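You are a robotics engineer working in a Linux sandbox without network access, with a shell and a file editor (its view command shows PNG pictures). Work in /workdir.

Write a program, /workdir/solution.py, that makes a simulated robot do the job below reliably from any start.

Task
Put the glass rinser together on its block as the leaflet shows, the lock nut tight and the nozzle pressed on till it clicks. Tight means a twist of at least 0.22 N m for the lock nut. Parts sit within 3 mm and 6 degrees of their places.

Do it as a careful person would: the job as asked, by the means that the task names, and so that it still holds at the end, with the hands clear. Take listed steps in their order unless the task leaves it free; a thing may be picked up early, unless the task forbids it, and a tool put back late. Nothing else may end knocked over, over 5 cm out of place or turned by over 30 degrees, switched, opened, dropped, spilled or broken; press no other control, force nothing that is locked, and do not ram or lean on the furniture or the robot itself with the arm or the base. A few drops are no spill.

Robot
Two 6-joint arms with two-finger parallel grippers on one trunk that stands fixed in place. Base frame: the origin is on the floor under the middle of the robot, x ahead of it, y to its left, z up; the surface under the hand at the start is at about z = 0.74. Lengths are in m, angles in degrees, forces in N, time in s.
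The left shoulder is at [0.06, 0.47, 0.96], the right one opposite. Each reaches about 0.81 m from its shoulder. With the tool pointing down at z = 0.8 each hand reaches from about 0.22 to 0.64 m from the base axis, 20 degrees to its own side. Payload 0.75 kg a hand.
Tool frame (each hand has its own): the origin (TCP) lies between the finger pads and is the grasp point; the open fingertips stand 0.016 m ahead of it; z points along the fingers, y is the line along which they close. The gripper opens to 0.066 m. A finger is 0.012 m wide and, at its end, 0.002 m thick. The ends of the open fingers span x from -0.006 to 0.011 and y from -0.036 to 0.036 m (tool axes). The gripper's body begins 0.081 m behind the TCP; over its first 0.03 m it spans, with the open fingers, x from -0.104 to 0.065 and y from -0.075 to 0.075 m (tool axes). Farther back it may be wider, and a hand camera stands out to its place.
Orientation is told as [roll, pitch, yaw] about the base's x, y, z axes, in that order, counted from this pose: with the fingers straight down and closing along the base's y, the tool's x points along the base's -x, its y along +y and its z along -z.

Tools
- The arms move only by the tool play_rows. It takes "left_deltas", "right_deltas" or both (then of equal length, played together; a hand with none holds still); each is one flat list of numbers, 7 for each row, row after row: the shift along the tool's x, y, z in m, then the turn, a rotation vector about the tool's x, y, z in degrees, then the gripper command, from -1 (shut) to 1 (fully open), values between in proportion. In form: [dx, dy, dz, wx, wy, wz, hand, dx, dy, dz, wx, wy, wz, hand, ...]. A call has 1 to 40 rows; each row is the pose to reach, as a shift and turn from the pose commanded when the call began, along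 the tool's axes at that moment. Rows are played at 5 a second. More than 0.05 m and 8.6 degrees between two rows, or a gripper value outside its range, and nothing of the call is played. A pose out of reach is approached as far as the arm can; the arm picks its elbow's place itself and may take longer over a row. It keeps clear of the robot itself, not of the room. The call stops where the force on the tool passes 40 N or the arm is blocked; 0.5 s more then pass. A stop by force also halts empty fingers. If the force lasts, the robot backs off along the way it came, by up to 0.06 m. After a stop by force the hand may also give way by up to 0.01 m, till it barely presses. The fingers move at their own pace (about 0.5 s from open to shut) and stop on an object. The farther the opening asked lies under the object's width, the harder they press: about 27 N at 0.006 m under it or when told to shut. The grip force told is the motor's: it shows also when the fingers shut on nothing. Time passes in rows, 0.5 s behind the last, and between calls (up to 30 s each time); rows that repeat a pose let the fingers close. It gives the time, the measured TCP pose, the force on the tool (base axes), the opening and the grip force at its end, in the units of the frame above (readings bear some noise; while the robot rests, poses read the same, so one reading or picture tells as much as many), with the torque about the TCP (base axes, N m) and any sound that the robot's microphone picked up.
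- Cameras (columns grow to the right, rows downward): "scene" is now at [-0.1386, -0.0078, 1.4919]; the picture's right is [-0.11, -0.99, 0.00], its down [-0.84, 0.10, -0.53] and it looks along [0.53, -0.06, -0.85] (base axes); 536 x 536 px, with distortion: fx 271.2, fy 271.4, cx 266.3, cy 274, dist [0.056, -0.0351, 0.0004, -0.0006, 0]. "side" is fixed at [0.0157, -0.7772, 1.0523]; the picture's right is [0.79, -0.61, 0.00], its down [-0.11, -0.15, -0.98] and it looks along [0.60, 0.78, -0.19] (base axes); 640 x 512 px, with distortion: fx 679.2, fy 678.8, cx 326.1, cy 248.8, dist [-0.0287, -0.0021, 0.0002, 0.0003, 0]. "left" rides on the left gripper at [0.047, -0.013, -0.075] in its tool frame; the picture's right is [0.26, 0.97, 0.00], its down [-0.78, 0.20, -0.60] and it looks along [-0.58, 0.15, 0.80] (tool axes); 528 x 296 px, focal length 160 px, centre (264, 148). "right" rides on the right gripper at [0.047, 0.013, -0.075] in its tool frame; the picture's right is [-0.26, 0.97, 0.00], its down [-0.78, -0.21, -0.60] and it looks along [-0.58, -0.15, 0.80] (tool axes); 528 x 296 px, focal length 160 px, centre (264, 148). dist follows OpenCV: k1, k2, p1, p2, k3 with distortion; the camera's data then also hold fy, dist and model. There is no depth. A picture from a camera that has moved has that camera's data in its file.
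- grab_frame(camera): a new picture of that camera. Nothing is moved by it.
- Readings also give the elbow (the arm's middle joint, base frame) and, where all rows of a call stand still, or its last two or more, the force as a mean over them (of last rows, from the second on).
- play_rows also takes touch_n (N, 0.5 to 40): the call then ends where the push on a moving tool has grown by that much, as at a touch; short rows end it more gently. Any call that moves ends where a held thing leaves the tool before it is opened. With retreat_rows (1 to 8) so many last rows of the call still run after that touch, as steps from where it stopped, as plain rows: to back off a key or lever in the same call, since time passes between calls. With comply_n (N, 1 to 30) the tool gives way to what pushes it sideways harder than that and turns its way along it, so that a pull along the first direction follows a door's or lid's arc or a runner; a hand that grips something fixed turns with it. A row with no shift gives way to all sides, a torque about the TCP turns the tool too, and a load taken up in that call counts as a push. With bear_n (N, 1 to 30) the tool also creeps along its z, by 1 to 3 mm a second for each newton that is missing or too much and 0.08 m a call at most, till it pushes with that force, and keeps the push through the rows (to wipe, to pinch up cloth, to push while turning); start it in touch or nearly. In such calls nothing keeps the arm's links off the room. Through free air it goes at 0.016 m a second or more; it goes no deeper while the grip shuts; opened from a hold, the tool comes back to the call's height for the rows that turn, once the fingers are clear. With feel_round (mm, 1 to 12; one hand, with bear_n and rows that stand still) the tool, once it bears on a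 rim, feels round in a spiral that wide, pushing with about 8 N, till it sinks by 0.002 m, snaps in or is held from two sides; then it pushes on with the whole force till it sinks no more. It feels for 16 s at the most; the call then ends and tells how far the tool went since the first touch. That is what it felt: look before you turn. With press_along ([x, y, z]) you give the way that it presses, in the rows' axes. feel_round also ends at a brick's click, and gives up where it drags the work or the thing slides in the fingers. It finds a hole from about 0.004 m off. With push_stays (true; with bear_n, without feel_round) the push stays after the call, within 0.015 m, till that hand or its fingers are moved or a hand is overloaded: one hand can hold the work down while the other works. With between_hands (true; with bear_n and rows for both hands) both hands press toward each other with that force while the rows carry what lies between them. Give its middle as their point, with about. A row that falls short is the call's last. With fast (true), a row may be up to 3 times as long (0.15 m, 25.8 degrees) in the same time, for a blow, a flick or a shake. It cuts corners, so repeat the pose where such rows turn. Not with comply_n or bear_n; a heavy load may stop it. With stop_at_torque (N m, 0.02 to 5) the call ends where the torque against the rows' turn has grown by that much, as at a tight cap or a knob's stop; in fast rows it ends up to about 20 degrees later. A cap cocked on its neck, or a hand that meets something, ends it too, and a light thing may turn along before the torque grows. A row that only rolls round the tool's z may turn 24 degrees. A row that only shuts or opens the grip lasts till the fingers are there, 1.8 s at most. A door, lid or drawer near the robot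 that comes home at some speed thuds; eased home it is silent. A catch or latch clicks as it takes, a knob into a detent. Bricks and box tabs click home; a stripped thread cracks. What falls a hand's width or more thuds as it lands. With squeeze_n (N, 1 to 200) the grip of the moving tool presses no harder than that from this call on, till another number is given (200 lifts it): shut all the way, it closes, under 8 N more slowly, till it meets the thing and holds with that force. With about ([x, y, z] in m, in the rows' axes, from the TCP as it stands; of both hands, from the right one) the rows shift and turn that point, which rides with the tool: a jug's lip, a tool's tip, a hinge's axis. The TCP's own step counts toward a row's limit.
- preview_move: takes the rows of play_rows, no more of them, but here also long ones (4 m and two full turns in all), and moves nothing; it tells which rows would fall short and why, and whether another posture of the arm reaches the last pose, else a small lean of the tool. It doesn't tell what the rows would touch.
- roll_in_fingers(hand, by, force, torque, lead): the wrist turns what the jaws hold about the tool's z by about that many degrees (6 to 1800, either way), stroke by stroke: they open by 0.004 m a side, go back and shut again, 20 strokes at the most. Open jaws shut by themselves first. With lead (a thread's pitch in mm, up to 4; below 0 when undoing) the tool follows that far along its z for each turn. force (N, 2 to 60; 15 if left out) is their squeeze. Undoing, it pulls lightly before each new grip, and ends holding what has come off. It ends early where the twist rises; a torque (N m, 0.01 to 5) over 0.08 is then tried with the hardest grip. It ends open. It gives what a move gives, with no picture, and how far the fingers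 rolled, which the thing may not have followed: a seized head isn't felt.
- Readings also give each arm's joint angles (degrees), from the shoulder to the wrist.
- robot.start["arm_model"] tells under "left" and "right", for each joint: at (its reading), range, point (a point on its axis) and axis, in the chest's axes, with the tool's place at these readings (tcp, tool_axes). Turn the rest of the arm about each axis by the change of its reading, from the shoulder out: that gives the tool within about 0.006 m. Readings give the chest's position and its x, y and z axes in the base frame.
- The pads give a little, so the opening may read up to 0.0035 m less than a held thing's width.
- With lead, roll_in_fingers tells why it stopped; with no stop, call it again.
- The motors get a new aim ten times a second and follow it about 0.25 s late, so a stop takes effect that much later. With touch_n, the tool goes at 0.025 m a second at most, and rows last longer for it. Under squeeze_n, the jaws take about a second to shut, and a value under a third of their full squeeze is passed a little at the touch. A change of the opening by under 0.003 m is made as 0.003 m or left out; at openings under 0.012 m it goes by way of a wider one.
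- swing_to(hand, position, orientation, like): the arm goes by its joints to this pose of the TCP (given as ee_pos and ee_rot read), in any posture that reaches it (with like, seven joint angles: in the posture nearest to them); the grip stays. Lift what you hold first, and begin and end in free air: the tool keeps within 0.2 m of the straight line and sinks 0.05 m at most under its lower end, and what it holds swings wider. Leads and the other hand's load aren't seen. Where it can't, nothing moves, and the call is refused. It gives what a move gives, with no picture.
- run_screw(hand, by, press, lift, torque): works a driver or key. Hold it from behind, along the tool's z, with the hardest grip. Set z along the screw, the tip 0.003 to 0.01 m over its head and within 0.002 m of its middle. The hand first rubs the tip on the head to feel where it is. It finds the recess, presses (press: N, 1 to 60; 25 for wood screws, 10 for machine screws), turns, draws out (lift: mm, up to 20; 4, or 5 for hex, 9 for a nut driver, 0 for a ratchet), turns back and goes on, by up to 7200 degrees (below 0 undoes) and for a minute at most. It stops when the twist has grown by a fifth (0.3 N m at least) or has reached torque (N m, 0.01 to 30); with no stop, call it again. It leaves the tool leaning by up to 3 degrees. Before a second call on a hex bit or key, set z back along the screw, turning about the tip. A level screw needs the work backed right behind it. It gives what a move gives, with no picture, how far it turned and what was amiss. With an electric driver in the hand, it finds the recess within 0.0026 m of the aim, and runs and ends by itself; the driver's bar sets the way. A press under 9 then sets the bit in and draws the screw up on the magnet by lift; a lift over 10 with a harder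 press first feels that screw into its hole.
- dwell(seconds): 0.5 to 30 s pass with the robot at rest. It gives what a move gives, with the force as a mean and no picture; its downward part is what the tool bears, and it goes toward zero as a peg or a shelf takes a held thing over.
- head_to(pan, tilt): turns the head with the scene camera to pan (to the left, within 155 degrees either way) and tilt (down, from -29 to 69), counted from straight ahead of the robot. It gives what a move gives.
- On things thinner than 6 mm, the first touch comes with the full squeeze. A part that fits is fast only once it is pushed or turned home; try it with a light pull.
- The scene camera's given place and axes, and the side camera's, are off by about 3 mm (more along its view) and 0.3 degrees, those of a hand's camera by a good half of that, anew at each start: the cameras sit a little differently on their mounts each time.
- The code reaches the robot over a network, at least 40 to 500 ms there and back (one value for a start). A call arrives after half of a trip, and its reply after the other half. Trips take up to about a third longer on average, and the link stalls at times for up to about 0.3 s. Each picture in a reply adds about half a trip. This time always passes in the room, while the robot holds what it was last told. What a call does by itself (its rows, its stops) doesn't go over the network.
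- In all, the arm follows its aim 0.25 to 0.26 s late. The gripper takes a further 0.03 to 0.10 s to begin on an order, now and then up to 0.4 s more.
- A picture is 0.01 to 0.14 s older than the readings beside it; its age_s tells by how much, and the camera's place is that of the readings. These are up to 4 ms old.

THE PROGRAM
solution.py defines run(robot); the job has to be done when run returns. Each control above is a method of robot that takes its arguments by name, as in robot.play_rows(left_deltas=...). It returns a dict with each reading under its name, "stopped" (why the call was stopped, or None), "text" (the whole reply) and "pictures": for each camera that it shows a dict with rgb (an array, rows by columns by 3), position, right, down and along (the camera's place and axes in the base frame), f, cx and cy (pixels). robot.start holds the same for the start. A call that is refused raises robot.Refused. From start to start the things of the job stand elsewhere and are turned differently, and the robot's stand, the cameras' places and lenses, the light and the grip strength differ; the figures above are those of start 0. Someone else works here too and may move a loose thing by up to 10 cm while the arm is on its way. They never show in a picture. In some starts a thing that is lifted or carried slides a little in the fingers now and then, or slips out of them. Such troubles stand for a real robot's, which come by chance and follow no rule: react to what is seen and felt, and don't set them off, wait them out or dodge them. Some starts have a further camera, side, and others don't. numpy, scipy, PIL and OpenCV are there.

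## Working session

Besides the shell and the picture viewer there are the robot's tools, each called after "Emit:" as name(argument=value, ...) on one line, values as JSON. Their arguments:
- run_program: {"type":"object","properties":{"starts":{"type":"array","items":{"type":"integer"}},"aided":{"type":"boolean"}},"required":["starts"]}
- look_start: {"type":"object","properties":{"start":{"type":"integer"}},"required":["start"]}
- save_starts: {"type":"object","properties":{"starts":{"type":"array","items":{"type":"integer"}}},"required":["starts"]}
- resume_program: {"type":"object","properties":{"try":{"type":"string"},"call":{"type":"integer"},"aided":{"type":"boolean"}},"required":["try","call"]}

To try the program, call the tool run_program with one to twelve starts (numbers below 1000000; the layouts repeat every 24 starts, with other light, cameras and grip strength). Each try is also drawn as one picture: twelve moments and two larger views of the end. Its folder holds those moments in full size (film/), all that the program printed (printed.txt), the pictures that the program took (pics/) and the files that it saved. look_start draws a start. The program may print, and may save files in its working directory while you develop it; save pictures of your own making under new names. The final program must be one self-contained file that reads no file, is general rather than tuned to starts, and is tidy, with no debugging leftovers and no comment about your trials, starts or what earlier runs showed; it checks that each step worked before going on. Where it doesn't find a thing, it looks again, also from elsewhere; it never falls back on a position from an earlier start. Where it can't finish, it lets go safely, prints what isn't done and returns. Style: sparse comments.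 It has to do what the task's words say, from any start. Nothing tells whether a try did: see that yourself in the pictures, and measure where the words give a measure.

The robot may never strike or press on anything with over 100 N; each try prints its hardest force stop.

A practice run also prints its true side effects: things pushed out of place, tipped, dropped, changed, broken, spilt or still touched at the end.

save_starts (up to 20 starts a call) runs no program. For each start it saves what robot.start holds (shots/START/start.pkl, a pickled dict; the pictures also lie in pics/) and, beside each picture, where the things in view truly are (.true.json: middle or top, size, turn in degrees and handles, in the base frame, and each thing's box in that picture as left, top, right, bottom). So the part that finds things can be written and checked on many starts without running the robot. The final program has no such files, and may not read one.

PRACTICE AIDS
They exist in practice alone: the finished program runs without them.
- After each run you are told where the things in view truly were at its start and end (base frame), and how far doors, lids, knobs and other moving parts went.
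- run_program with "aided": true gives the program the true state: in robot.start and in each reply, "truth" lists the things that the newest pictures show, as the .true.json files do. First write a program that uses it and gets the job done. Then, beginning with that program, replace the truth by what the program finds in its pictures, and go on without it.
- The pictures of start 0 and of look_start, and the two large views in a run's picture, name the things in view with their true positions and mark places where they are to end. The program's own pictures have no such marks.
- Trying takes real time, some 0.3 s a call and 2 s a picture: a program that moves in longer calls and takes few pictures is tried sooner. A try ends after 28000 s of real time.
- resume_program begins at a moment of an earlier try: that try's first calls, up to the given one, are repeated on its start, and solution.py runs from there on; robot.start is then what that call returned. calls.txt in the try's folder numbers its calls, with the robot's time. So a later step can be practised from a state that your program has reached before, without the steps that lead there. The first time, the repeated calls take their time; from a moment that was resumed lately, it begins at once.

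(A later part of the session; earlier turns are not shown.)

```bash
cd /workdir; cat src/search.py src/devlog.py src/devtail.py dev/mk.py
```

```text
# ---------------------------------------------------------------- finding things
# Red and blue against green, as logarithms, and how far each may be off.
HUES = {'teal': (-0.2, -0.02, 0.1, 0.08), 'wood': (0.15, -0.27, 0.07, 0.11), 'brass': (0.15, -0.68, 0.16, 0.36),
        'orange': (0.39, -0.35, 0.14, 0.14), 'red': (0.62, -0.11, 0.28, 0.11), 'blue': (-0.25, 0.18, 0.14, 0.11),
        'black': (0, 0, 0.1, 0.1), 'white': (0, -0.03, 0.08, 0.1), 'steel': (-0.02, -0.01, 0.11, 0.1)}
# In the order of search: what is found first is left out of account afterwards.
COLOURS = {'block': 'wood', 'dish': 'white', 'star': 'blue', 'body': 'brass', 'nut': 'brass', 'washer': 'orange',
           'ball': 'red', 'seal': 'black', 'boot': 'black', 'plunger': 'white', 'nozzle': 'steel', 'spring': 'steel'}
LYING = {'body': 80, 'spring': 90, 'plunger': 90, 'boot': 90, 'nozzle': 90}
HEXAGONS = ('block', 'body')
PERCH = {'seal': 9 * MM, 'washer': 9 * MM, 'star': 12 * MM, 'ball': 8 * MM}
CELL, CELLS = 3 * MM, (167, 441)
BENCH = grid(*[(n // 2 * CELL, CELL) for n in CELLS], 0) + [0.5, 0, TABLE]


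def upright(T):
    return T[2, 2] > 0.8


def heading(T):
    return np.arctan2(T[1, 0], T[0, 0])


def near(p, radius, points=BENCH):
    return np.linalg.norm(points[..., :2] - p[:2], axis=-1) < radius


def agreement(thing, views, others):
    sightings = [Sighting(view, thing, others) for view in views]
    return sum(s.agreement() * s.share for s in sightings) / (sum(s.share for s in sightings) + 0.1)


class Bench:
    """What is known of the things on the table."""

    def __init__(self):
        self.things, self.whites, self.stack = {}, {}, ['block']

    def __getitem__(self, name):
        return self.things[name]

    def __iter__(self):
        return iter(list(self.things.values()))

    @property
    def trays(self):
        return [thing for thing in self if thing.shape is TRAY]

    def floor(self, points, without):
        """The height of what a loose part would stand on at these places."""
        z = np.full(len(points), TABLE)
        for tray in self.trays:
            z[(abs(apply(inverse(tray.pose), points)) < [0.1326, 0.1226, 1]).all(1)] += 4 * MM
        for name, top in (('block', 40 * MM), ('dish', 4 * MM)):
            if name in self.things and without not in (name, 'block') and not self[name].hand:
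                foot = self[name].pose[:3, 3]
                z[np.linalg.norm((points - foot)[:, :2], axis=1) < 0.06] = foot[2] + top
        return z

    def ceiling(self, start, end):
        """A height that clears all that stands near this way."""
        way = np.linspace(start[:2], end[:2], 12)
        return max([apply(thing.pose, thing.shape.skin)[:, 2].max() for thing in self if thing.name in SHAPES and
                    not thing.hand and np.linalg.norm(way - thing.middle[:2], axis=1).min() < 0.15] + [TABLE + 0.06])

    def obstacles(self, without):
        points = [apply(thing.pose, thing.shape.skin) for thing in self if thing is not without and not thing.hand]
        points += [apply(tray.pose, TRAY.skin * [0.977, 0.975, 1]) for tray in self.trays]
        return np.vstack(points + [apply(self['left tray'].pose, FITTINGS), apply(self['leaflet'].pose, CARD_FACE)])

    def hue(self, view, colour):
        if view.name not in self.whites:
            uv = view.project(BENCH[BENCH[:, 0] < 0.39][::7])
            white = np.median(sample(view.rgb, uv[sample(view.clear, uv, cv2.INTER_NEAREST) > 0]), 0)
            self.whites[view.name] = white / white.mean()
        r, g, b = np.log(view.rgb / self.whites[view.name] + 12).transpose(2, 0, 1)
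        red, blue, red_spread, blue_spread = HUES[colour]
        return np.maximum(1 - 0.5 * ((r - g - red) / red_spread) ** 2 - 0.5 * ((b - g - blue) / blue_spread) ** 2, 0)

    def likeness(self, view, colour):
        """For each pixel, how much it looks like a part of this colour."""
        like = self.hue(view, colour)
        if colour in ('black', 'white', 'steel'):
            light = np.log(view.rgb.mean(2) + 12)
            light = (light - np.median(light[view.clear > 0])) * view.clear
            if colour == 'black':
                return like * np.clip(-5 * light - 1.3, 0, 1)
            if colour == 'steel':
                return like * np.clip(np.sqrt(abs(cv2.cornerMinEigenVal(light, 7))) * 12 - 0.2, 0, 1)
            light -= cv2.medianBlur(np.clip(light * 100 + 128, 0, 255).astype(np.uint8), 51) / np.float32(100) - 1.28
            contrast = np.clip(10 * np.maximum(light, -0.3 * light) - 0.3, 0, 1)
            on_tray = np.zeros_like(view.clear)
            for tray in self.trays:
                view.hull(on_tray, apply(tray.pose, TRAY.skin * 0.97), 1)
            like *= np.maximum(contrast, on_tray)
        return like

    def evidence(self, name, views, explained):
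        """A function that tells for sets of points (set, point, 3) how much they have the part's colour."""
        colour, maps = COLOURS[name], []
        for view in views:
            free = np.ones_like(view.clear)
            for thing in explained:
                if thing.shape is not TRAY and (COLOURS.get(thing.name, colour) == colour or colour in ('white', 'steel')):
                    view.hull(free, apply(thing.placed(view), thing.shape.skin), 0)
            free = cv2.erode(free, np.ones((5, 5), np.uint8)) * view.clear
            maps.append(np.dstack([self.likeness(view, colour) * free, free]).astype(np.float32))

        def weigh(points):
            total = np.zeros((len(points), 2))
            for view, both in zip(views, maps):
                far = np.linalg.norm(points[:, 0] - view.camera[:3, 3], axis=1)
                near = far < (0.45 if view.name in SIDE else 1.5)
                total[near] += sample(both, view.project(points[near])).mean(1)
            return total[:, 0] / (total[:, 1] + 0.5)
        return weigh

    def guesses(self, name, weigh, where):
        """The likeliest poses by colour, for each way that the part can rest."""
        shape = SHAPES[name]
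        inside = shape.cloud(max(shape.radius, shape.height / 2) / 2.5, 3 * MM)
        rests = [np.eye(4)] + ([frame(p=UP * PERCH[name])] if name in PERCH else [])
        if name in LYING:
            lying = frame(rot_y(LYING[name] * DEG)) @ frame(p=-UP * shape.height / 2)
            rests.append(shifted(lying, -UP * apply(lying, shape.skin)[:, 2].min()))
        floor = np.c_[BENCH[:, :2], self.floor(BENCH, name)]
        for rest in rests:
            rough, tilt = np.zeros(CELLS), not upright(rest)
            rough.flat[where] = weigh(floor[where, None] + apply(rest, UP * shape.height / 2))
            places = floor[np.argsort(-cv2.blur(rough, [2 * int(shape.radius / CELL) + 1] * 2), None)[:600]]
            yaws = range(0, 360, 15) if tilt else range(0, 72, 6) if name == 'star' else [0]
            rests = [frame(rot_z(yaw * DEG)) @ rest for yaw in yaws]
            merit = np.array([weigh(places[:, None] + apply(T, inside)) for T in rests])
            for _ in range(3):
                k, i = np.unravel_index(merit.argmax(), merit.shape)
                if merit[k, i] > 0.12:
                    yield shifted(rests[k], places[i])
                    if tilt:
                        yield shifted(rests[k - 12], places[i])
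                merit[:, np.linalg.norm((places - places[i])[:, :2], axis=1) < max(shape.radius, 0.012)] = 0

    def fit(self, thing, views, span=4 * MM, rise=0.3 * MM, tilt=0.0):
        """Bring a thing from about its place onto its edges. Gives how well they agree."""
        spread = [3 * MM, 3 * MM, rise, tilt, tilt, 5 * DEG]
        thing.put(thing.pose, spread, frame(p=thing.middle))
        moves = grid((span, span / 7), (span, span / 7), 0, 0, 0, 0 if upright(thing.pose) else (12 * DEG, 4 * DEG))
        thing.motion.value = moves[sweep(thing, views, moves, self).argmax()]
        thing.put(thing.pose, spread, frame(p=thing.middle))
        adjust([(view, thing) for view in views], [thing.motion], (2, 1.5, 1.2), self)
        return agreement(thing, views, self)

    def turn(self, thing, views):
        """Find which way a hexagon is turned."""
        tries = [Thing(thing.name, thing.shape, thing.pose @ frame(rot_z(a * DEG))) for a in range(-30, 30, 3)]
        others = [other for other in self if other is not thing]
        thing.put(max(tries, key=lambda t: sweep(t, views, np.zeros((1, 6)), others)[0]).pose)

    def find(self, name, views, where, least):
        """Look for a part in these cells of the bench; keep it if that share of its edges shows."""
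        self.things.pop(name, None)
        later = list(COLOURS)[list(COLOURS).index(name):]
        weigh = self.evidence(name, views, [t for t in self if t.name not in later or t.name in self.stack])
        inside, best = SHAPES[name].cloud(4 * MM, 3 * MM), (0.04, None)
        self.tried = []  # dev
        for pose in self.guesses(name, weigh, where):
            thing = Thing(name, SHAPES[name], pose)
            edges = self.fit(thing, views, max(4 * MM, thing.shape.radius / 5))
            if name in HEXAGONS:
                self.turn(thing, views)
                edges = self.fit(thing, views)
            merit = edges ** 2 * weigh(apply(thing.pose, inside)[None])[0]
            self.tried.append((edges, merit / max(edges, 1e-6) ** 2, thing))  # dev
            if edges > least and merit > best[0]:
                best = merit, thing
        if best[1]:
            self.things[name] = best[1]
        return best[1]

    def lay_out(self, view):
        """Trays, leaflet and block, from the head's picture."""
        self.things = {}
        cells = BENCH.reshape(*CELLS, 3) + UP * 6 * MM
        teal = (cv2.blur(sample(self.hue(view, 'teal'), view.project(cells)), (3, 3)) > 0.4).astype(np.uint8)
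        _, labels, stats, _ = cv2.connectedComponentsWithStats(cv2.morphologyEx(teal, cv2.MORPH_OPEN, np.ones((3, 3))))
        for label in 1 + np.flatnonzero(stats[1:, cv2.CC_STAT_AREA] > 2500):
            centre, _, angle = cv2.minAreaRect(cells[labels == label][:, :2].astype(np.float32))
            name = 'left tray' if centre[1] > 0 else 'right tray'
            self.things[name] = Thing(name, TRAY, frame(rot_z(wrap(angle, 90) * DEG), [*centre, TABLE]))
        leaflet = Thing('leaflet', LEAFLET, frame(p=[0.72, 0, TABLE]))
        moves = grid((0.06, 5 * MM), (0.3, 5 * MM), 0, 0, 0, (10 * DEG, 2 * DEG))
        leaflet.motion.value = moves[sweep(leaflet, [view], moves).argmax()]
        self.fit(leaflet, [view])
        self.things['leaflet'] = leaflet
        self.find('block', [view], BENCH[:, 0] < 0.72, 0.3)
        return len(self.things) == 4

    def calibrate(self, views):
        """Fit the arms' linkages to their pictures of the trays and the block. Gives how well each arm's agree."""
        marks, mine = self.trays + [self['block']], {hand: [v for v in views if v.name == hand] for hand in SIDE}
        unknowns = []
        for mark in marks:
            mark.put(mark.pose, [8 * MM, 8 * MM, 0, 0, 0, DEG * (mark.shape is TRAY)])
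        for hand in SIDE:
            linkage = mine[hand][0].arms[hand][0]
            adjust([(v, fingers_of(v)) for v in mine[hand]], [linkage.mount_error], (14, 10, 7, 5, 3, 2, 1.2))
            for view in mine[hand]:
                view.clear = view.uncovered()
            unknowns += [linkage.offsets, linkage.foot_error]
        adjust([(v, mark) for v in views for mark in marks], unknowns + [mark.motion for mark in marks],
               (24, 24, 16, 16, 12, 8, 6, 4, 3, 2), marks)
        self.turn(self['block'], views)
        self['block'].put(self['block'].pose, [8 * MM, 8 * MM, 0, 0, 0, 5 * DEG])
        adjust([(v, mark) for v in views for mark in marks], unknowns + [mark.motion for mark in marks], (2, 1.5, 1.2), marks)
        return [np.mean([agreement(mark, mine[hand], marks) for mark in marks]) for hand in SIDE]

import pickle, time, base64, traceback
STATE = None
LINES = []
def say(*a):
    LINES.append(' '.join(np.array2string(np.asarray(x, float), precision=1, suppress_small=True, max_line_width=200) if isinstance(x, np.ndarray) else '%.4g' % x if isinstance(x, float) else str(x) for x in a))
def fmt(T): return '%s tilt %s' % ((T[:3, 3] * 1e3).round(1), np.degrees(np.arcsin(np.clip(T[:2, 2], -1, 1))).round(1))
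NAMES={'holding block':'block','valve body':'body','valve ball':'ball','valve spring':'spring','plunger':'plunger','rubber seal':'seal','drip dish':'dish','fibre washer':'washer','lock nut':'nut','rubber boot':'boot','press star':'star','spray nozzle':'nozzle'}
TRUTH = {}
def tpose(n):
    t=TRUTH[n]; return frame(rot_z(np.radians(t['yaw']+90*(n[:4]=='tray'))),[*t['centre'][:2],t['foot_top_z'][0]])
def tr(n):
    t=TRUTH.get(n); return '<%s %s %s t%s y%s>'%(n,[round(v*1e3) for v in t['centre']],[round(v*1e3) for v in t['foot_top_z']],t['tilt'],t['yaw']) if t else ''
class Logged:
    def __init__(s, robot):
        s.r = robot; s.start = robot.start; s.Refused = robot.Refused; s.log = [('start', {}, s.strip(robot.start), {})]; s.note = {}; s.t0 = time.time(); s.states = {}
    def strip(s, r):
        for t in r.get('truth',[]):
            n='tray'+'LR'[t['centre'][1]<0] if t['name']=='parts tray' else NAMES.get(t['name'])
            if n: TRUTH[n]=t
        d = {k: v for k, v in r.items() if k not in ('pictures',)}
        d['pictures'] = {c: {k: v for k, v in p.items() if k != 'rgb'} for c, p in r.get('pictures', {}).items()}
        return d
    def __getattr__(s, n):
        f = getattr(s.r, n)
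        def g(**k):
            r = f(**k); s.note['wall'] = time.time() - s.t0; s.log.append((n, k, s.strip(r), dict(s.note)))
            for l in r.get('text', '').split('\n'):
                if not l.startswith(('left_', 'right_', 'left j', 'right j', 'chest', 'head', 'time', 'taken', 'stops so')) and l: say('   !', len(s.log) - 1, l)
            return r
        return g
    def save(s):
        pickle.dump(s.log, open('log.pkl', 'wb')); pickle.dump(s.states, open('states.pkl', 'wb')); open('dev.txt', 'w').write('\n'.join(LINES) + '\nwall %d sim %s\n' % (time.time() - s.t0, [e[2]['time_s'] for e in s.log if 'time_s' in e[2]][-1]))

# dev tail
def off(t, view=None):
    P = t.placed(view) if view else t.pose; T = TRUTH.get(t.name)
    if not T: return ''
    m = apply(P, UP * t.shape.height / 2 + [.0045 * (t.name == 'star'), 0, 0]); s = 'at %s err %s tilt %.0f/%s' % (np.round(np.array(T['centre']) * 1e3).astype(int), ((m - T['centre']) * 1e3).round(1), np.degrees(np.arccos(np.clip(P[2, 2], -1, 1))), T['tilt'])
    return s + (' yawerr %.0f' % wrap(heading(P) / DEG - T['yaw'], 60) if t.name in HEXAGONS else '')
def report(b, n):
    say('  found' if n in b.things else '  NOT found', n, off(b[n]) if n in b.things else tr(n), *['%d,%d%s' % (e * 100, c * 100, '' if upright(t.pose) else 'L') for e, c, t in sorted(b.tried, key=lambda x: -x[0] ** 2 * x[1])[:3]])
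def _keep(s, tag):
    tag = tag.replace('fit the ', '').replace(' ', '_'); s.robot.note['tag'] = tag; b = s.bench
    while tag in s.robot.states: tag += '+'
    s.robot.states[tag] = pickle.dumps(dict(call=len(s.robot.log) - 1, tag=tag, things={t.name: (t.pose, t.hand) for t in b}, whites=b.whites, stack=b.stack, hand=s.arm.hand, truth=TRUTH,
        job={k: v for k, v in s.__dict__.items() if k not in ('robot', 'bench', 'arms', 'arm', 'held', 'stack_views')},
        arms={h: dict(d={k: v for k, v in a.__dict__.items() if k not in ('robot', 'linkage')}, m=a.linkage.told_mount, v=[a.linkage.offsets.value, a.linkage.foot_error.value, a.linkage.mount_error.value]) for h, a in s.arms.items()}))
    say('STATE', tag, len(s.robot.log) - 1, 't', s.arm.reply['time_s']); s.robot.save()
    if tag == UNTIL: raise SystemExit
def _restore(s, S):
    b = s.bench; TRUTH.update(S['truth'])
    for h, d in S['arms'].items():
        a = s.arms[h]; a.__dict__.update(d['d']); a.linkage = l = Linkage(h, d['m']); l.offsets.value, l.foot_error.value, l.mount_error.value = d['v']
    for n, (P, h) in S['things'].items():
        t = b.things[n] = Thing(n, SHAPES.get(n, LEAFLET if n == 'leaflet' else TRAY), P, h)
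        if h: s.held = t
    b.whites, b.stack, s.arm = S['whites'], S['stack'], s.arms[S['hand']]; s.__dict__.update(S['job'])
def _resume(s, todo):
    global JOB
    JOB = s
    if not STATE: return todo
    _restore(s, STATE); tag = STATE['tag'].rstrip('+').replace('_held', '').replace('click', 'nozzle')
    return todo[[t[0].replace('fit the ', '').replace(' ', '_') for t in todo].index(tag):]
Job.keep, Job.resume = _keep, _resume
if STATE:
    def _arm(s, robot, hand): s.robot, s.hand = robot, hand
    Arm.__init__ = _arm
UNTIL = None
_run = run
def run(robot):
    robot = Logged(robot)
    try:
        _run(robot)
    except SystemExit: pass
    except Exception: say(traceback.format_exc()); print('CRASH')
    finally: robot.save()
import sys,pickle,base64
# mk.py [@run:tag] [until=tag] [+extra]
files='kin vis shapes search arm grasp devlog job devtail'.split()+[a[1:] for a in sys.argv[1:] if a[0]=='+']
s=''.join(open(f'/workdir/src/{f}.py').read() for f in files)
for a in sys.argv[1:]:
    if a[0]=='@':
        run,tag=a[1:].split(':'); b=pickle.load(open(f'/workdir/runs/{run}/states.pkl','rb'))[tag]
        s=s.replace('STATE = None','STATE = pickle.loads(base64.b64decode(%r))'%base64.b64encode(b)); print('resume',run,'call',pickle.loads(b)['call']+len(open(f'/workdir/runs/{run}/calls.txt').readlines())-len(pickle.load(open(f'/workdir/runs/{run}/log.pkl','rb')))+1)
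    if a.startswith('until='): s=s.replace('UNTIL = None','UNTIL = %r'%a[6:])
open('/workdir/solution.py','w').write(s); compile(s,'solution','exec')
```

```bash
cd /workdir; cat src/kin.py src/shapes.py; cat dev/util.py
```

```text
from collections import namedtuple
from itertools import product

import cv2
import numpy as np
from scipy.spatial import ConvexHull
from scipy.spatial.transform import Rotation

# ---------------------------------------------------------------- geometry
UP = np.array([0.0, 0.0, 1.0])
DOWN_POSE = np.diag([-1.0, 1.0, -1.0])
SIDE = {'left': 1.0, 'right': -1.0}
UPPER, CRANK, FORE, HAND = 0.30585, np.radians(11.227), 0.3, 0.1997


def rot(vector):
    return cv2.Rodrigues(np.asarray(vector, float))[0]


def rotvec(R):
    return Rotation.from_matrix(R).as_rotvec()


def rot_y(a):
    c, s = np.cos(a), np.sin(a)
    return np.array([[c, 0, s], [0, 1, 0], [-s, 0, c]])


def rot_z(a):
    c, s = np.cos(a), np.sin(a)
    return np.array([[c, -s, 0], [s, c, 0], [0, 0, 1]])


def frame(R=np.eye(3), p=(0, 0, 0)):
    T = np.eye(4)
    T[:3, :3], T[:3, 3] = R, p
    return T


def inverse(T):
    return frame(T[:3, :3].T, -T[:3, :3].T @ T[:3, 3])


def apply(T, points):
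    return np.asarray(points) @ T[:3, :3].T + T[:3, 3]


def shifted(T, by):
    return frame(T[:3, :3], T[:3, 3] + by)


def wrap(angle, period=2 * np.pi):
    return (angle + period / 2) % period - period / 2


def unit(v):
    return v / np.maximum(np.linalg.norm(v, axis=-1, keepdims=True), 1e-12)


def shoulder(hand):
    return np.array([0.06, 0.47 * SIDE[hand], 0.96])


def chain(hand, q):
    """Tool frame, and the points and axes of the six joints."""
    p = shoulder(hand)
    R1 = rot_z(q[0])
    elbow = p + R1 @ rot_y(q[1] + CRANK)[:, 2] * UPPER
    R3 = R1 @ rot_y(q[1] + q[2])
    wrist = elbow + R3[:, 2] * FORE
    R5 = R3 @ rot_z(q[3]) @ rot_y(q[4])
    tool = frame(R5 @ rot_z(q[5]), wrist + R5[:, 2] * HAND)
    points = np.array([p, p, elbow, wrist, wrist, wrist])
    axes = np.array([UP, R1[:, 1], R1[:, 1], R3[:, 2], R5[:, 1], R5[:, 2]])
    return tool, points, axes


def forward(hand, q):
    return chain(hand, q)[0]


def stretch(hand, T):
    return np.linalg.norm(T[:3, 3] - HAND * T[:3, 2] - shoulder(hand))


def joints(hand, T):
    w = T[:3, 3] - HAND * T[:3, 2] - shoulder(hand)
    d = min(np.linalg.norm(w), UPPER + FORE - 1e-6)
    q0 = np.arctan2(w[1], w[0])
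    bend = np.arccos((d * d - UPPER ** 2 - FORE ** 2) / (2 * UPPER * FORE))
    lean = np.arctan2(np.hypot(w[0], w[1]), w[2]) - np.arctan2(FORE * np.sin(bend), UPPER + FORE * np.cos(bend))
    M = (rot_z(q0) @ rot_y(lean + bend)).T @ T[:3, :3]
    return np.array([q0, lean - CRANK, bend + CRANK, np.arctan2(M[1, 2], M[0, 2]),
                     np.arccos(np.clip(M[2, 2], -1, 1)), np.arctan2(M[2, 1], -M[2, 0])])


def read_pose(reply, hand):
    R = Rotation.from_euler('xyz', reply[hand + '_ee_rot'], degrees=True).as_matrix()
    return frame(R @ DOWN_POSE, reply[hand + '_ee_pos'])


def tool_pose(p, yaw, lean=0.0):
    """Fingers down, leaning so that they point along yaw; they close across it."""
    return frame(rot_z(yaw) @ rot_y(-lean) @ DOWN_POSE, p)


def bearing(hand, p):
    return np.arctan2(p[1] - shoulder(hand)[1], p[0] - shoulder(hand)[0])

# ---------------------------------------------------------------- the parts


def polygon(corners, z):
    return [[(*a, z), (*b, z)] for a, b in zip(corners, np.roll(corners, -1, 0))]


def hexagon(flats):
    return [flats / np.sqrt(3) * rot_z((k + 0.5) * np.pi / 3)[:2, 0] for k in range(6)]


def tray_rim(x, y, z, corner=20):
    return ([[(s * x, corner - y, z), (s * x, y - corner, z)] for s in (-1, 1)] +
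            [[(corner - x, s * y, z), (x - corner, s * y, z)] for s in (-1, 1)])


def star_pads(near, far, half, z):
    edges = [[(near, half, z), (far, half, z)], [(near, -half, z), (far, -half, z)], [(far, -half, z), (far, half, z)]]
    return np.concatenate([np.array(edges) @ rot_z(k * 0.4 * np.pi).T for k in range(5)])


class Tray(Shape):
    def curves(self, eye):
        """Each side shows its foot from outside and its lip from inside."""
        outside = [(eye - lip[0]) @ unit(lip.mean(0) * [1, 1, 0]) > 0.1 * eye[2] for lip in self.lines[:4]]
        return [], [self.lines[i + 4 * int(out)] for i, out in enumerate(outside)]


def ring(inner, outer, height, **more):
    return Shape([(0, inner, outer), (height, inner, outer)], **more)


TRAY = Tray(lines=tray_rim(132.6, 122.6, 11.6) + tray_rim(132.7, 122.7, 0.4))
CARD = [(0, -210, 0), (0, 210, 0), (135, 210, 265), (135, -210, 265)]
LEAFLET = Shape(lines=list(zip(CARD, np.roll(CARD, 1, 0))))
CARD_FACE = np.vstack([np.linspace((0, y, 0), (135, y, 265), 25) for y in range(-210, 211, 12)]) * MM
# The cups and ribs of the left tray.
FITTINGS = np.vstack([ring(0, r, top).skin + np.array([x, y, 0]) * MM
                      for x, y, r, top in ((0, 80, 11, 16), (-80.5, 70, 10, 9), (-80, 0, 6, 8))] +
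                     [Shape(lines=[[(-15, y + side, z), (15, y + side, z)] for side in (-2.5, 2.5) for z in (8, 13)]).skin
                      for y in (19, -15, -62, -90)])
SHAPES = {
    'block': Shape([(2, 0, 59.7), (39, 0, 59.7)], polygon(hexagon(30), 39.7)),
    'body': Shape([(0, 0, 13.8), (26.4, 0, 13.8), (26.4, 0, 20), (29.5, 0, 20), (29.5, 7.8, 12.4), (47.5, 7.8, 12.4),
                   (50, 7.8, 11.35)], polygon(hexagon(28), 0) + [[(*c, 0), (*c, 26.4)] for c in hexagon(28)],
                  faint=[(0, 1), (1, 1), (4, 0), (5, 0), (5, 1)]),
    'ball': Shape([(0, 0, 2), (3, 0, 5), (9, 0, 5), (12, 0, 2)], sphere=(6, 5.8), faint=[(k, 1) for k in range(4)]),
    'spring': ring(4.5, 6, 18),
    'plunger': Shape([(0, 0, 6.9), (36, 0, 6.9), (36, 0, 4.5), (52.7, 0, 4.5), (54, 0, 3.5)]),
    'seal': ring(13, 24.8, 4),
    'dish': Shape([(0, 13, 63.6), (4, 13, 63.6), (4, 60.8, 63.6), (20, 60.8, 63.6)], faint=[(1, 1), (2, 1)]),
    'washer': ring(12.85, 19.8, 3),
    'nut': ring(12.66, 18.65, 12),
    'boot': ring(7.2, 13.4, 16),
    'star': ring(4.8, 11.8, 8, lines=star_pads(16, 47.5, 3, 7), faint=[(0, 0), (0, 1)]),
    'nozzle': Shape([(0, 0, 8.4), (14.5, 0, 8.4)], sphere=(14.5, 8.4), faint=[(1, 1)])}
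import sys,pickle,glob,json,os
sys.path.insert(0,'/workdir/src'); sys.path.insert(0,'/workdir/dev')
from kin import *
np.set_printoptions(precision=4,suppress=True,linewidth=180)
def load(run): return pickle.load(open(f'/workdir/runs/{run}/log.pkl','rb'))
def camT(p): return frame(np.array([p['right'],p['down'],p['along']]).T,p['position'])
def montage(ims,cols,out='/workdir/dev/m.png',scale=1):
    ims=[cv2.imread(i) if isinstance(i,str) else i for i in ims]
    if scale!=1: ims=[cv2.resize(i,None,fx=scale,fy=scale,interpolation=cv2.INTER_CUBIC if scale>1 else cv2.INTER_AREA) for i in ims]
    h=max(i.shape[0] for i in ims); w=max(i.shape[1] for i in ims)
    ims=[cv2.copyMakeBorder(i,0,h-i.shape[0],0,w-i.shape[1],cv2.BORDER_CONSTANT) for i in ims]
    while len(ims)%cols: ims.append(np.zeros_like(ims[0]))
    cv2.imwrite(out,np.vstack([np.hstack(ims[i:i+cols]) for i in range(0,len(ims),cols)]))
def label(im,t):
    im=im.copy(); cv2.putText(im,t,(3,14),0,0.45,(0,0,0),3); cv2.putText(im,t,(3,14),0,0.45,(0,255,255),1); return im
def plot(series,w=620,h=260,title='',lines=True):
    im=np.full((h,w,3),255,np.uint8); cols=[(200,0,0),(0,0,220),(0,150,0),(0,140,220),(150,0,150),(0,0,0),(150,150,0),(120,120,120)]
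    X=np.concatenate([np.asarray(s[0],float) for s in series]); Y=np.concatenate([np.asarray(s[1],float) for s in series])
    x0,x1,y0,y1=X.min(),X.max()+1e-9,Y.min(),Y.max()+1e-9
    def ticks(a,b):
        st=10**np.floor(np.log10((b-a)/2)); st*=1 if (b-a)/st<8 else 2
        return np.arange(np.ceil(a/st)*st,b,st)
    fx=lambda x:int(40+(x-x0)/(x1-x0)*(w-50)); fy=lambda y:int(h-20-(y-y0)/(y1-y0)*(h-35))
    for t in ticks(x0,x1): cv2.line(im,(fx(t),0),(fx(t),h-15),(225,225,225)); cv2.putText(im,f'{t:.4g}' if abs(t)>1e-9 else '0',(fx(t)-8,h-4),0,0.35,(0,0,0))
    for t in ticks(y0,y1): cv2.line(im,(35,fy(t)),(w,fy(t)),(225,225,225)); cv2.putText(im,f'{t:.4g}' if abs(t)>1e-9 else '0',(1,fy(t)+4),0,0.35,(0,0,0))
    for i,s in enumerate(series):
        P=[(fx(a),fy(b)) for a,b in zip(s[0],s[1])]
        if lines: cv2.polylines(im,[np.array(P)],False,cols[i%8],1,cv2.LINE_AA)
        for p in P: cv2.circle(im,p,2,cols[i%8],-1)
    cv2.putText(im,title,(45,12),0,0.45,(0,0,0)); return im
def shots(run):
    """list of dict(cam,file,pic,truth,note,read) for every grab_frame"""
    log=load(run); files=sorted(glob.glob(f'/workdir/runs/{run}/pics/*.png'),key=lambda f:int(os.path.basename(f).split('_')[0])); files=[f for f in files if not os.path.basename(f).startswith('000_')]
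    out=[]; last=log[0][2]
    grabs=[i for i,e in enumerate(log) if e[0]=='grab_frame']
    files=files[len(files)-len(grabs):]
    for i,(n,k,r,note) in enumerate(log):
        if 'left_ee_pos' in r: last=r
        if n=='grab_frame':
            f=files[len(out)]; c=k['camera']; assert c in f
            out.append(dict(cam=c,file=f,pic=r['pictures'][c],truth={t['name']+('' if t['name']!='parts tray' else 'LR'[t['centre'][1]<0]):t for t in r.get('truth',[])},note=note,read=last,call=i))
    return out
def project(p,X,C=None):
    C=camT(p) if C is None else C
    x=apply(inverse(C),X); return x[...,:2]/x[...,2:]*p['f']+[p['cx'],p['cy']]
def crop(im,c,r,size):
    M=np.array([[size/2/r,0,size/2-c[0]*size/2/r],[0,size/2/r,size/2-c[1]*size/2/r]])
    return cv2.warpAffine(im,M,(size,size),flags=cv2.INTER_CUBIC)
```

```bash
cd /workdir; wc runs/025_start*/dev.txt; cut -c1-200 runs/025_start61/dev.txt | head -90
```

```text
  258  3167 16063 runs/025_start60/dev.txt
   88  1056  5452 runs/025_start61/dev.txt
  353  4409 22269 runs/025_start69/dev.txt
  699  8632 43784 total
STATE find_the_parts 0 t 0
calibrated [86.4 84.2] [ 0.4 -0.2  0.5 -2.  -1.2 -0.4] [-0.1 -0.   0.1  0.1  0.8 -0. ]
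  found dish at [ 593 -315  754] err [-1.5 -0.  -0. ] tilt 0/0 75,55
  found star at [ 472 -223  760] err [0.9 6.5 0.4] tilt 0/0 77,38 46,29 18,12
  found body at [402 317 765] err [-0.   0.1 -0.3] tilt 0/0 yawerr -0 76,58 36,50L 30,50
  found nut at [610 133 750] err [-1.1 -0.2  0. ] tilt 0/0 92,58 16,34 0,0
  found washer at [538  79 754] err [-1.2 -0.   0.4] tilt 0/0 86,71 43,50 23,16
  found ball at [453 308 746] err [-0.7  0.2 -0. ] tilt 0/0 85,70 37,62
  found seal at [538 157 755] err [-1.3  0.3 -0.3] tilt 0/0 79,81 45,71 17,19
  found boot at [486 225 752] err [-1.1  0.4 -0.1] tilt 0/0 87,76 37,70L 37,70L
  found plunger at [547 323 767] err [-0.4 -0.6 -0.2] tilt 0/0 68,71 24,56 12,52L
  found nozzle at [ 463 -335  756] err [-1.6 -0.1 -4.6] tilt 0/0 58,39 47,35L 40,37L
  found spring at [416 249 753] err [-1.   0.4  0.1] tilt 0/0 61,78 50,58L 50,57L
STATE bring_the_block_within_reach 34 t 64.8
  found block at [489 -62 760] err [-1.6 -0.  -0.5] tilt 0/0 yawerr 0 88,70
  NOT found block <block [347, 4, 760] [740, 780] t0 y-76.0> 8,14
  found block at [347   4 760] err [-1.9 -0.6 -0.3] tilt 0/0 yawerr 1 94,68
STATE body 51 t 129.6
  stack block 0.8266 at [347   4 760] err [-2.4 -0.3 -0.3] tilt 0/0 yawerr 1
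  found body at [402 317 765] err [-0.3  0.1  0.1] tilt 0/0 yawerr 8 83,51 35,36L 31,38L
  hold cost 0.09071 clear, slant, lean, q5, opening, pad 33.59 0 0 -3.024 37 [ 0. -0. 37.]
  over body 0.7423 at [402 317 765] err [-0.4  0.   0.1] tilt 0/0 yawerr 9
    settle [-1.5 -0.1 -0.5] trim [0.8 0.1 0.3]
    settle [ 0.3 -1.4 -0.1] trim [0.6 0.8 0.3]
    settle [ 0.6  0.4 -0.5] trim [0.4 0.6 0.6]
  at body 0.6882 at [402 317 765] err [-0.4 -0.   0.1] tilt 0/0 yawerr 4
  grip 24.1 25.9
  in hand [-0.1  0.   0.5 -0.2 -0.4  0.4] 0.6466 at [401 317 790] err [-0.6  0.6 -0.1] tilt 0/0 yawerr 9
STATE body_held 69 t 167.7
  in hand [ 0.  -0.1 -0.2  0.1 -0.1 -1. ] 0.7519 at [346   5 836] err [-0.7 -0.4  0.8] tilt 0/0 yawerr 10
  in hand [ 0.1  0.  -0.3  0.1 -0.3 -1.3] 0.701 at [346   4 814] err [-0.9 -0.3  0.9] tilt 0/1 yawerr 11
  base shift 0.8275 [ 0.1 -0.5]
    settle [-0.9  0.2 -0.1] trim [0.8 0.5 0.6]
    settle [-2.7  0.7 -2.3] trim [2.2 0.1 1.8]
    settle [2.4 0.9 0.4] trim [ 1.  -0.3  1.6]
    settle [-0.8  0.8 -1. ] trim [ 1.4 -0.7  2.1]
    settle [-1.3  0.7 -0.9] trim [ 2.  -1.   2.6]
    settle [-0.3 -0.1 -2.3] trim [ 2.2 -1.   3.8]
  in hand [-0.   0.1  0.1 -0.2  0.5 -0.3] 0.6975 at [347   3 804] err [-1.8 -0.1  0.6] tilt 1/1 yawerr 12
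  down 4 short 3.637 [ 0.6 -1.   3.8] [0.6, 2.6, 3.9]
MISHAP the body catches on the block
STATE body_held+ 83 t 187.2
  in hand [-0.1 -0.   0.1  0.  -0.  -0.2] 0.6953 at [345   4 835] err [-0.8  0.2 -0.1] tilt 0/1 yawerr 12
  in hand [ 0.1 -0.  -0.3  0.1 -0.2 -0.3] 0.6912 at [346   4 814] err [-1.6 -0.   0.5] tilt 0/1 yawerr 12
  base shift 0.77 [0.1 0.1]
    settle [-0.2  0.8 -1.1] trim [ 0.1 -0.4  0.6]
    settle [-1.2 -0.6 -0.9] trim [ 0.7 -0.1  1. ]
    settle [ 0.4 -0.5 -0.1] trim [0.5 0.1 1.1]
    settle [ 0.3 -0.2 -0.4] trim [0.4 0.2 1.3]
  in hand [-0.   0.1  0.2 -0.1  0.3  0.3] 0.7048 at [347   3 804] err [-1.6  0.1  0.6] tilt 0/1 yawerr 12
  down 4 short 3.563 [ 0.7 -0.7  3.8] [1.4, -0.3, 7.6]
MISHAP the body catches on the block
STATE body_held++ 95 t 200.8
  in hand [-0.  -0.   0.1  0.1  0.  -0.3] 0.7322 at [346   3 835] err [-1.4  0.1  0.9] tilt 0/1 yawerr 12
  in hand [ 0.1  0.  -0.2 -0.  -0.2 -0.1] 0.6855 at [345   5 813] err [-1.4 -0.2  0.4] tilt 0/1 yawerr 13
  base shift 0.7731 [0.1 0.2]
    settle [-0.4 -0.5 -0.8] trim [0.2 0.3 0.4]
    settle [-1.8 -0.7 -0.8] trim [1.1 0.6 0.8]
    settle [-3.  -0.3 -1.4] trim [2.6 0.8 1.5]
    settle [-0.1 -0.1 -2.5] trim [2.6 0.8 2.8]
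    settle [ 0.4 -0.9 -1.2] trim [2.4 1.3 3.4]
    settle [-0.2 -0.7 -1.1] trim [2.5 1.6 3.9]
  in hand [-0.   0.   0.1 -0.1  0.2 -0.2] 0.7101 at [346   2 805] err [-0.8  0.4  0.1] tilt 1/1 yawerr 13
  down 4 short 4.066 [ 0.5 -1.5  4.2] [1.3, -0.4, 6.2]
MISHAP the body catches on the block
STATE body_held+++ 109 t 217.5
  in hand [ 0.1 -0.1 -0.   0.1  0.5 -0.4] 0.7081 at [345   4 836] err [-1.4  0.1  0.2] tilt 1/1 yawerr 14
  in hand [ 0.   0.  -0.1 -0.1 -0.2  0.2] 0.6864 at [346   4 813] err [-1.4  0.   1.1] tilt 0/1 yawerr 13
  base shift 0.7935 [-0.1 -0.1]
    settle [-1.1  0.3 -0.9] trim [ 0.6 -0.1  0.4]
    settle [ 0.3  0.  -0.6] trim [ 0.4 -0.2  0.7]
  in hand [-0.   0.   0.   0.   0.1 -0.1] 0.706 at [347   4 804] err [-1.6 -0.4  0.3] tilt 0/1 yawerr 14
  down 4 short 3.275 [ 0.7 -0.1  3.3] [1.7, -0.1, 6.6]
MISHAP the body catches on the block
STATE body_held++++ 119 t 228
  in hand [-0.  -0.   0.   0.  -0.3 -0.3] 0.7043 at [346   3 836] err [-0.9  0.1  0.7] tilt 0/0 yawerr 15
  in hand [ 0.  -0.  -0.1 -0.  -0.   0. ] 0.7043 at [346   3 814] err [-1.3  0.3  0.3] tilt 0/1 yawerr 14
  base shift 0.7996 [0.2 0.1]
    settle [-0.7  0.7 -1.4] trim [ 0.3 -0.3  0.7]
    settle [-1.3  0.2 -1.7] trim [ 1.  -0.4  1.6]
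    settle [-0.8 -0.4 -2.1] trim [ 1.4 -0.2  2.6]
    settle [ 0.9 -0.5  1.5] trim [0.9 0.  1.8]
    settle [ 1.2 -0.7  1.4] trim [0.3 0.4 1.1]
    settle [ 0.4 -0.3  0.3] trim [0.1 0.6 1. ]
  in hand [0.  0.  0.  0.  0.2 0.3] 0.7132 at [347   4 804] err [-1.7 -0.3  0.3] tilt 0/1 yawerr 14
  down 4 short 3.332 [ 0.7 -0.1  3.3] [3.2, -2.9, 8.3]
MISHAP the body catches on the block
wall 219 sim 256.8
```

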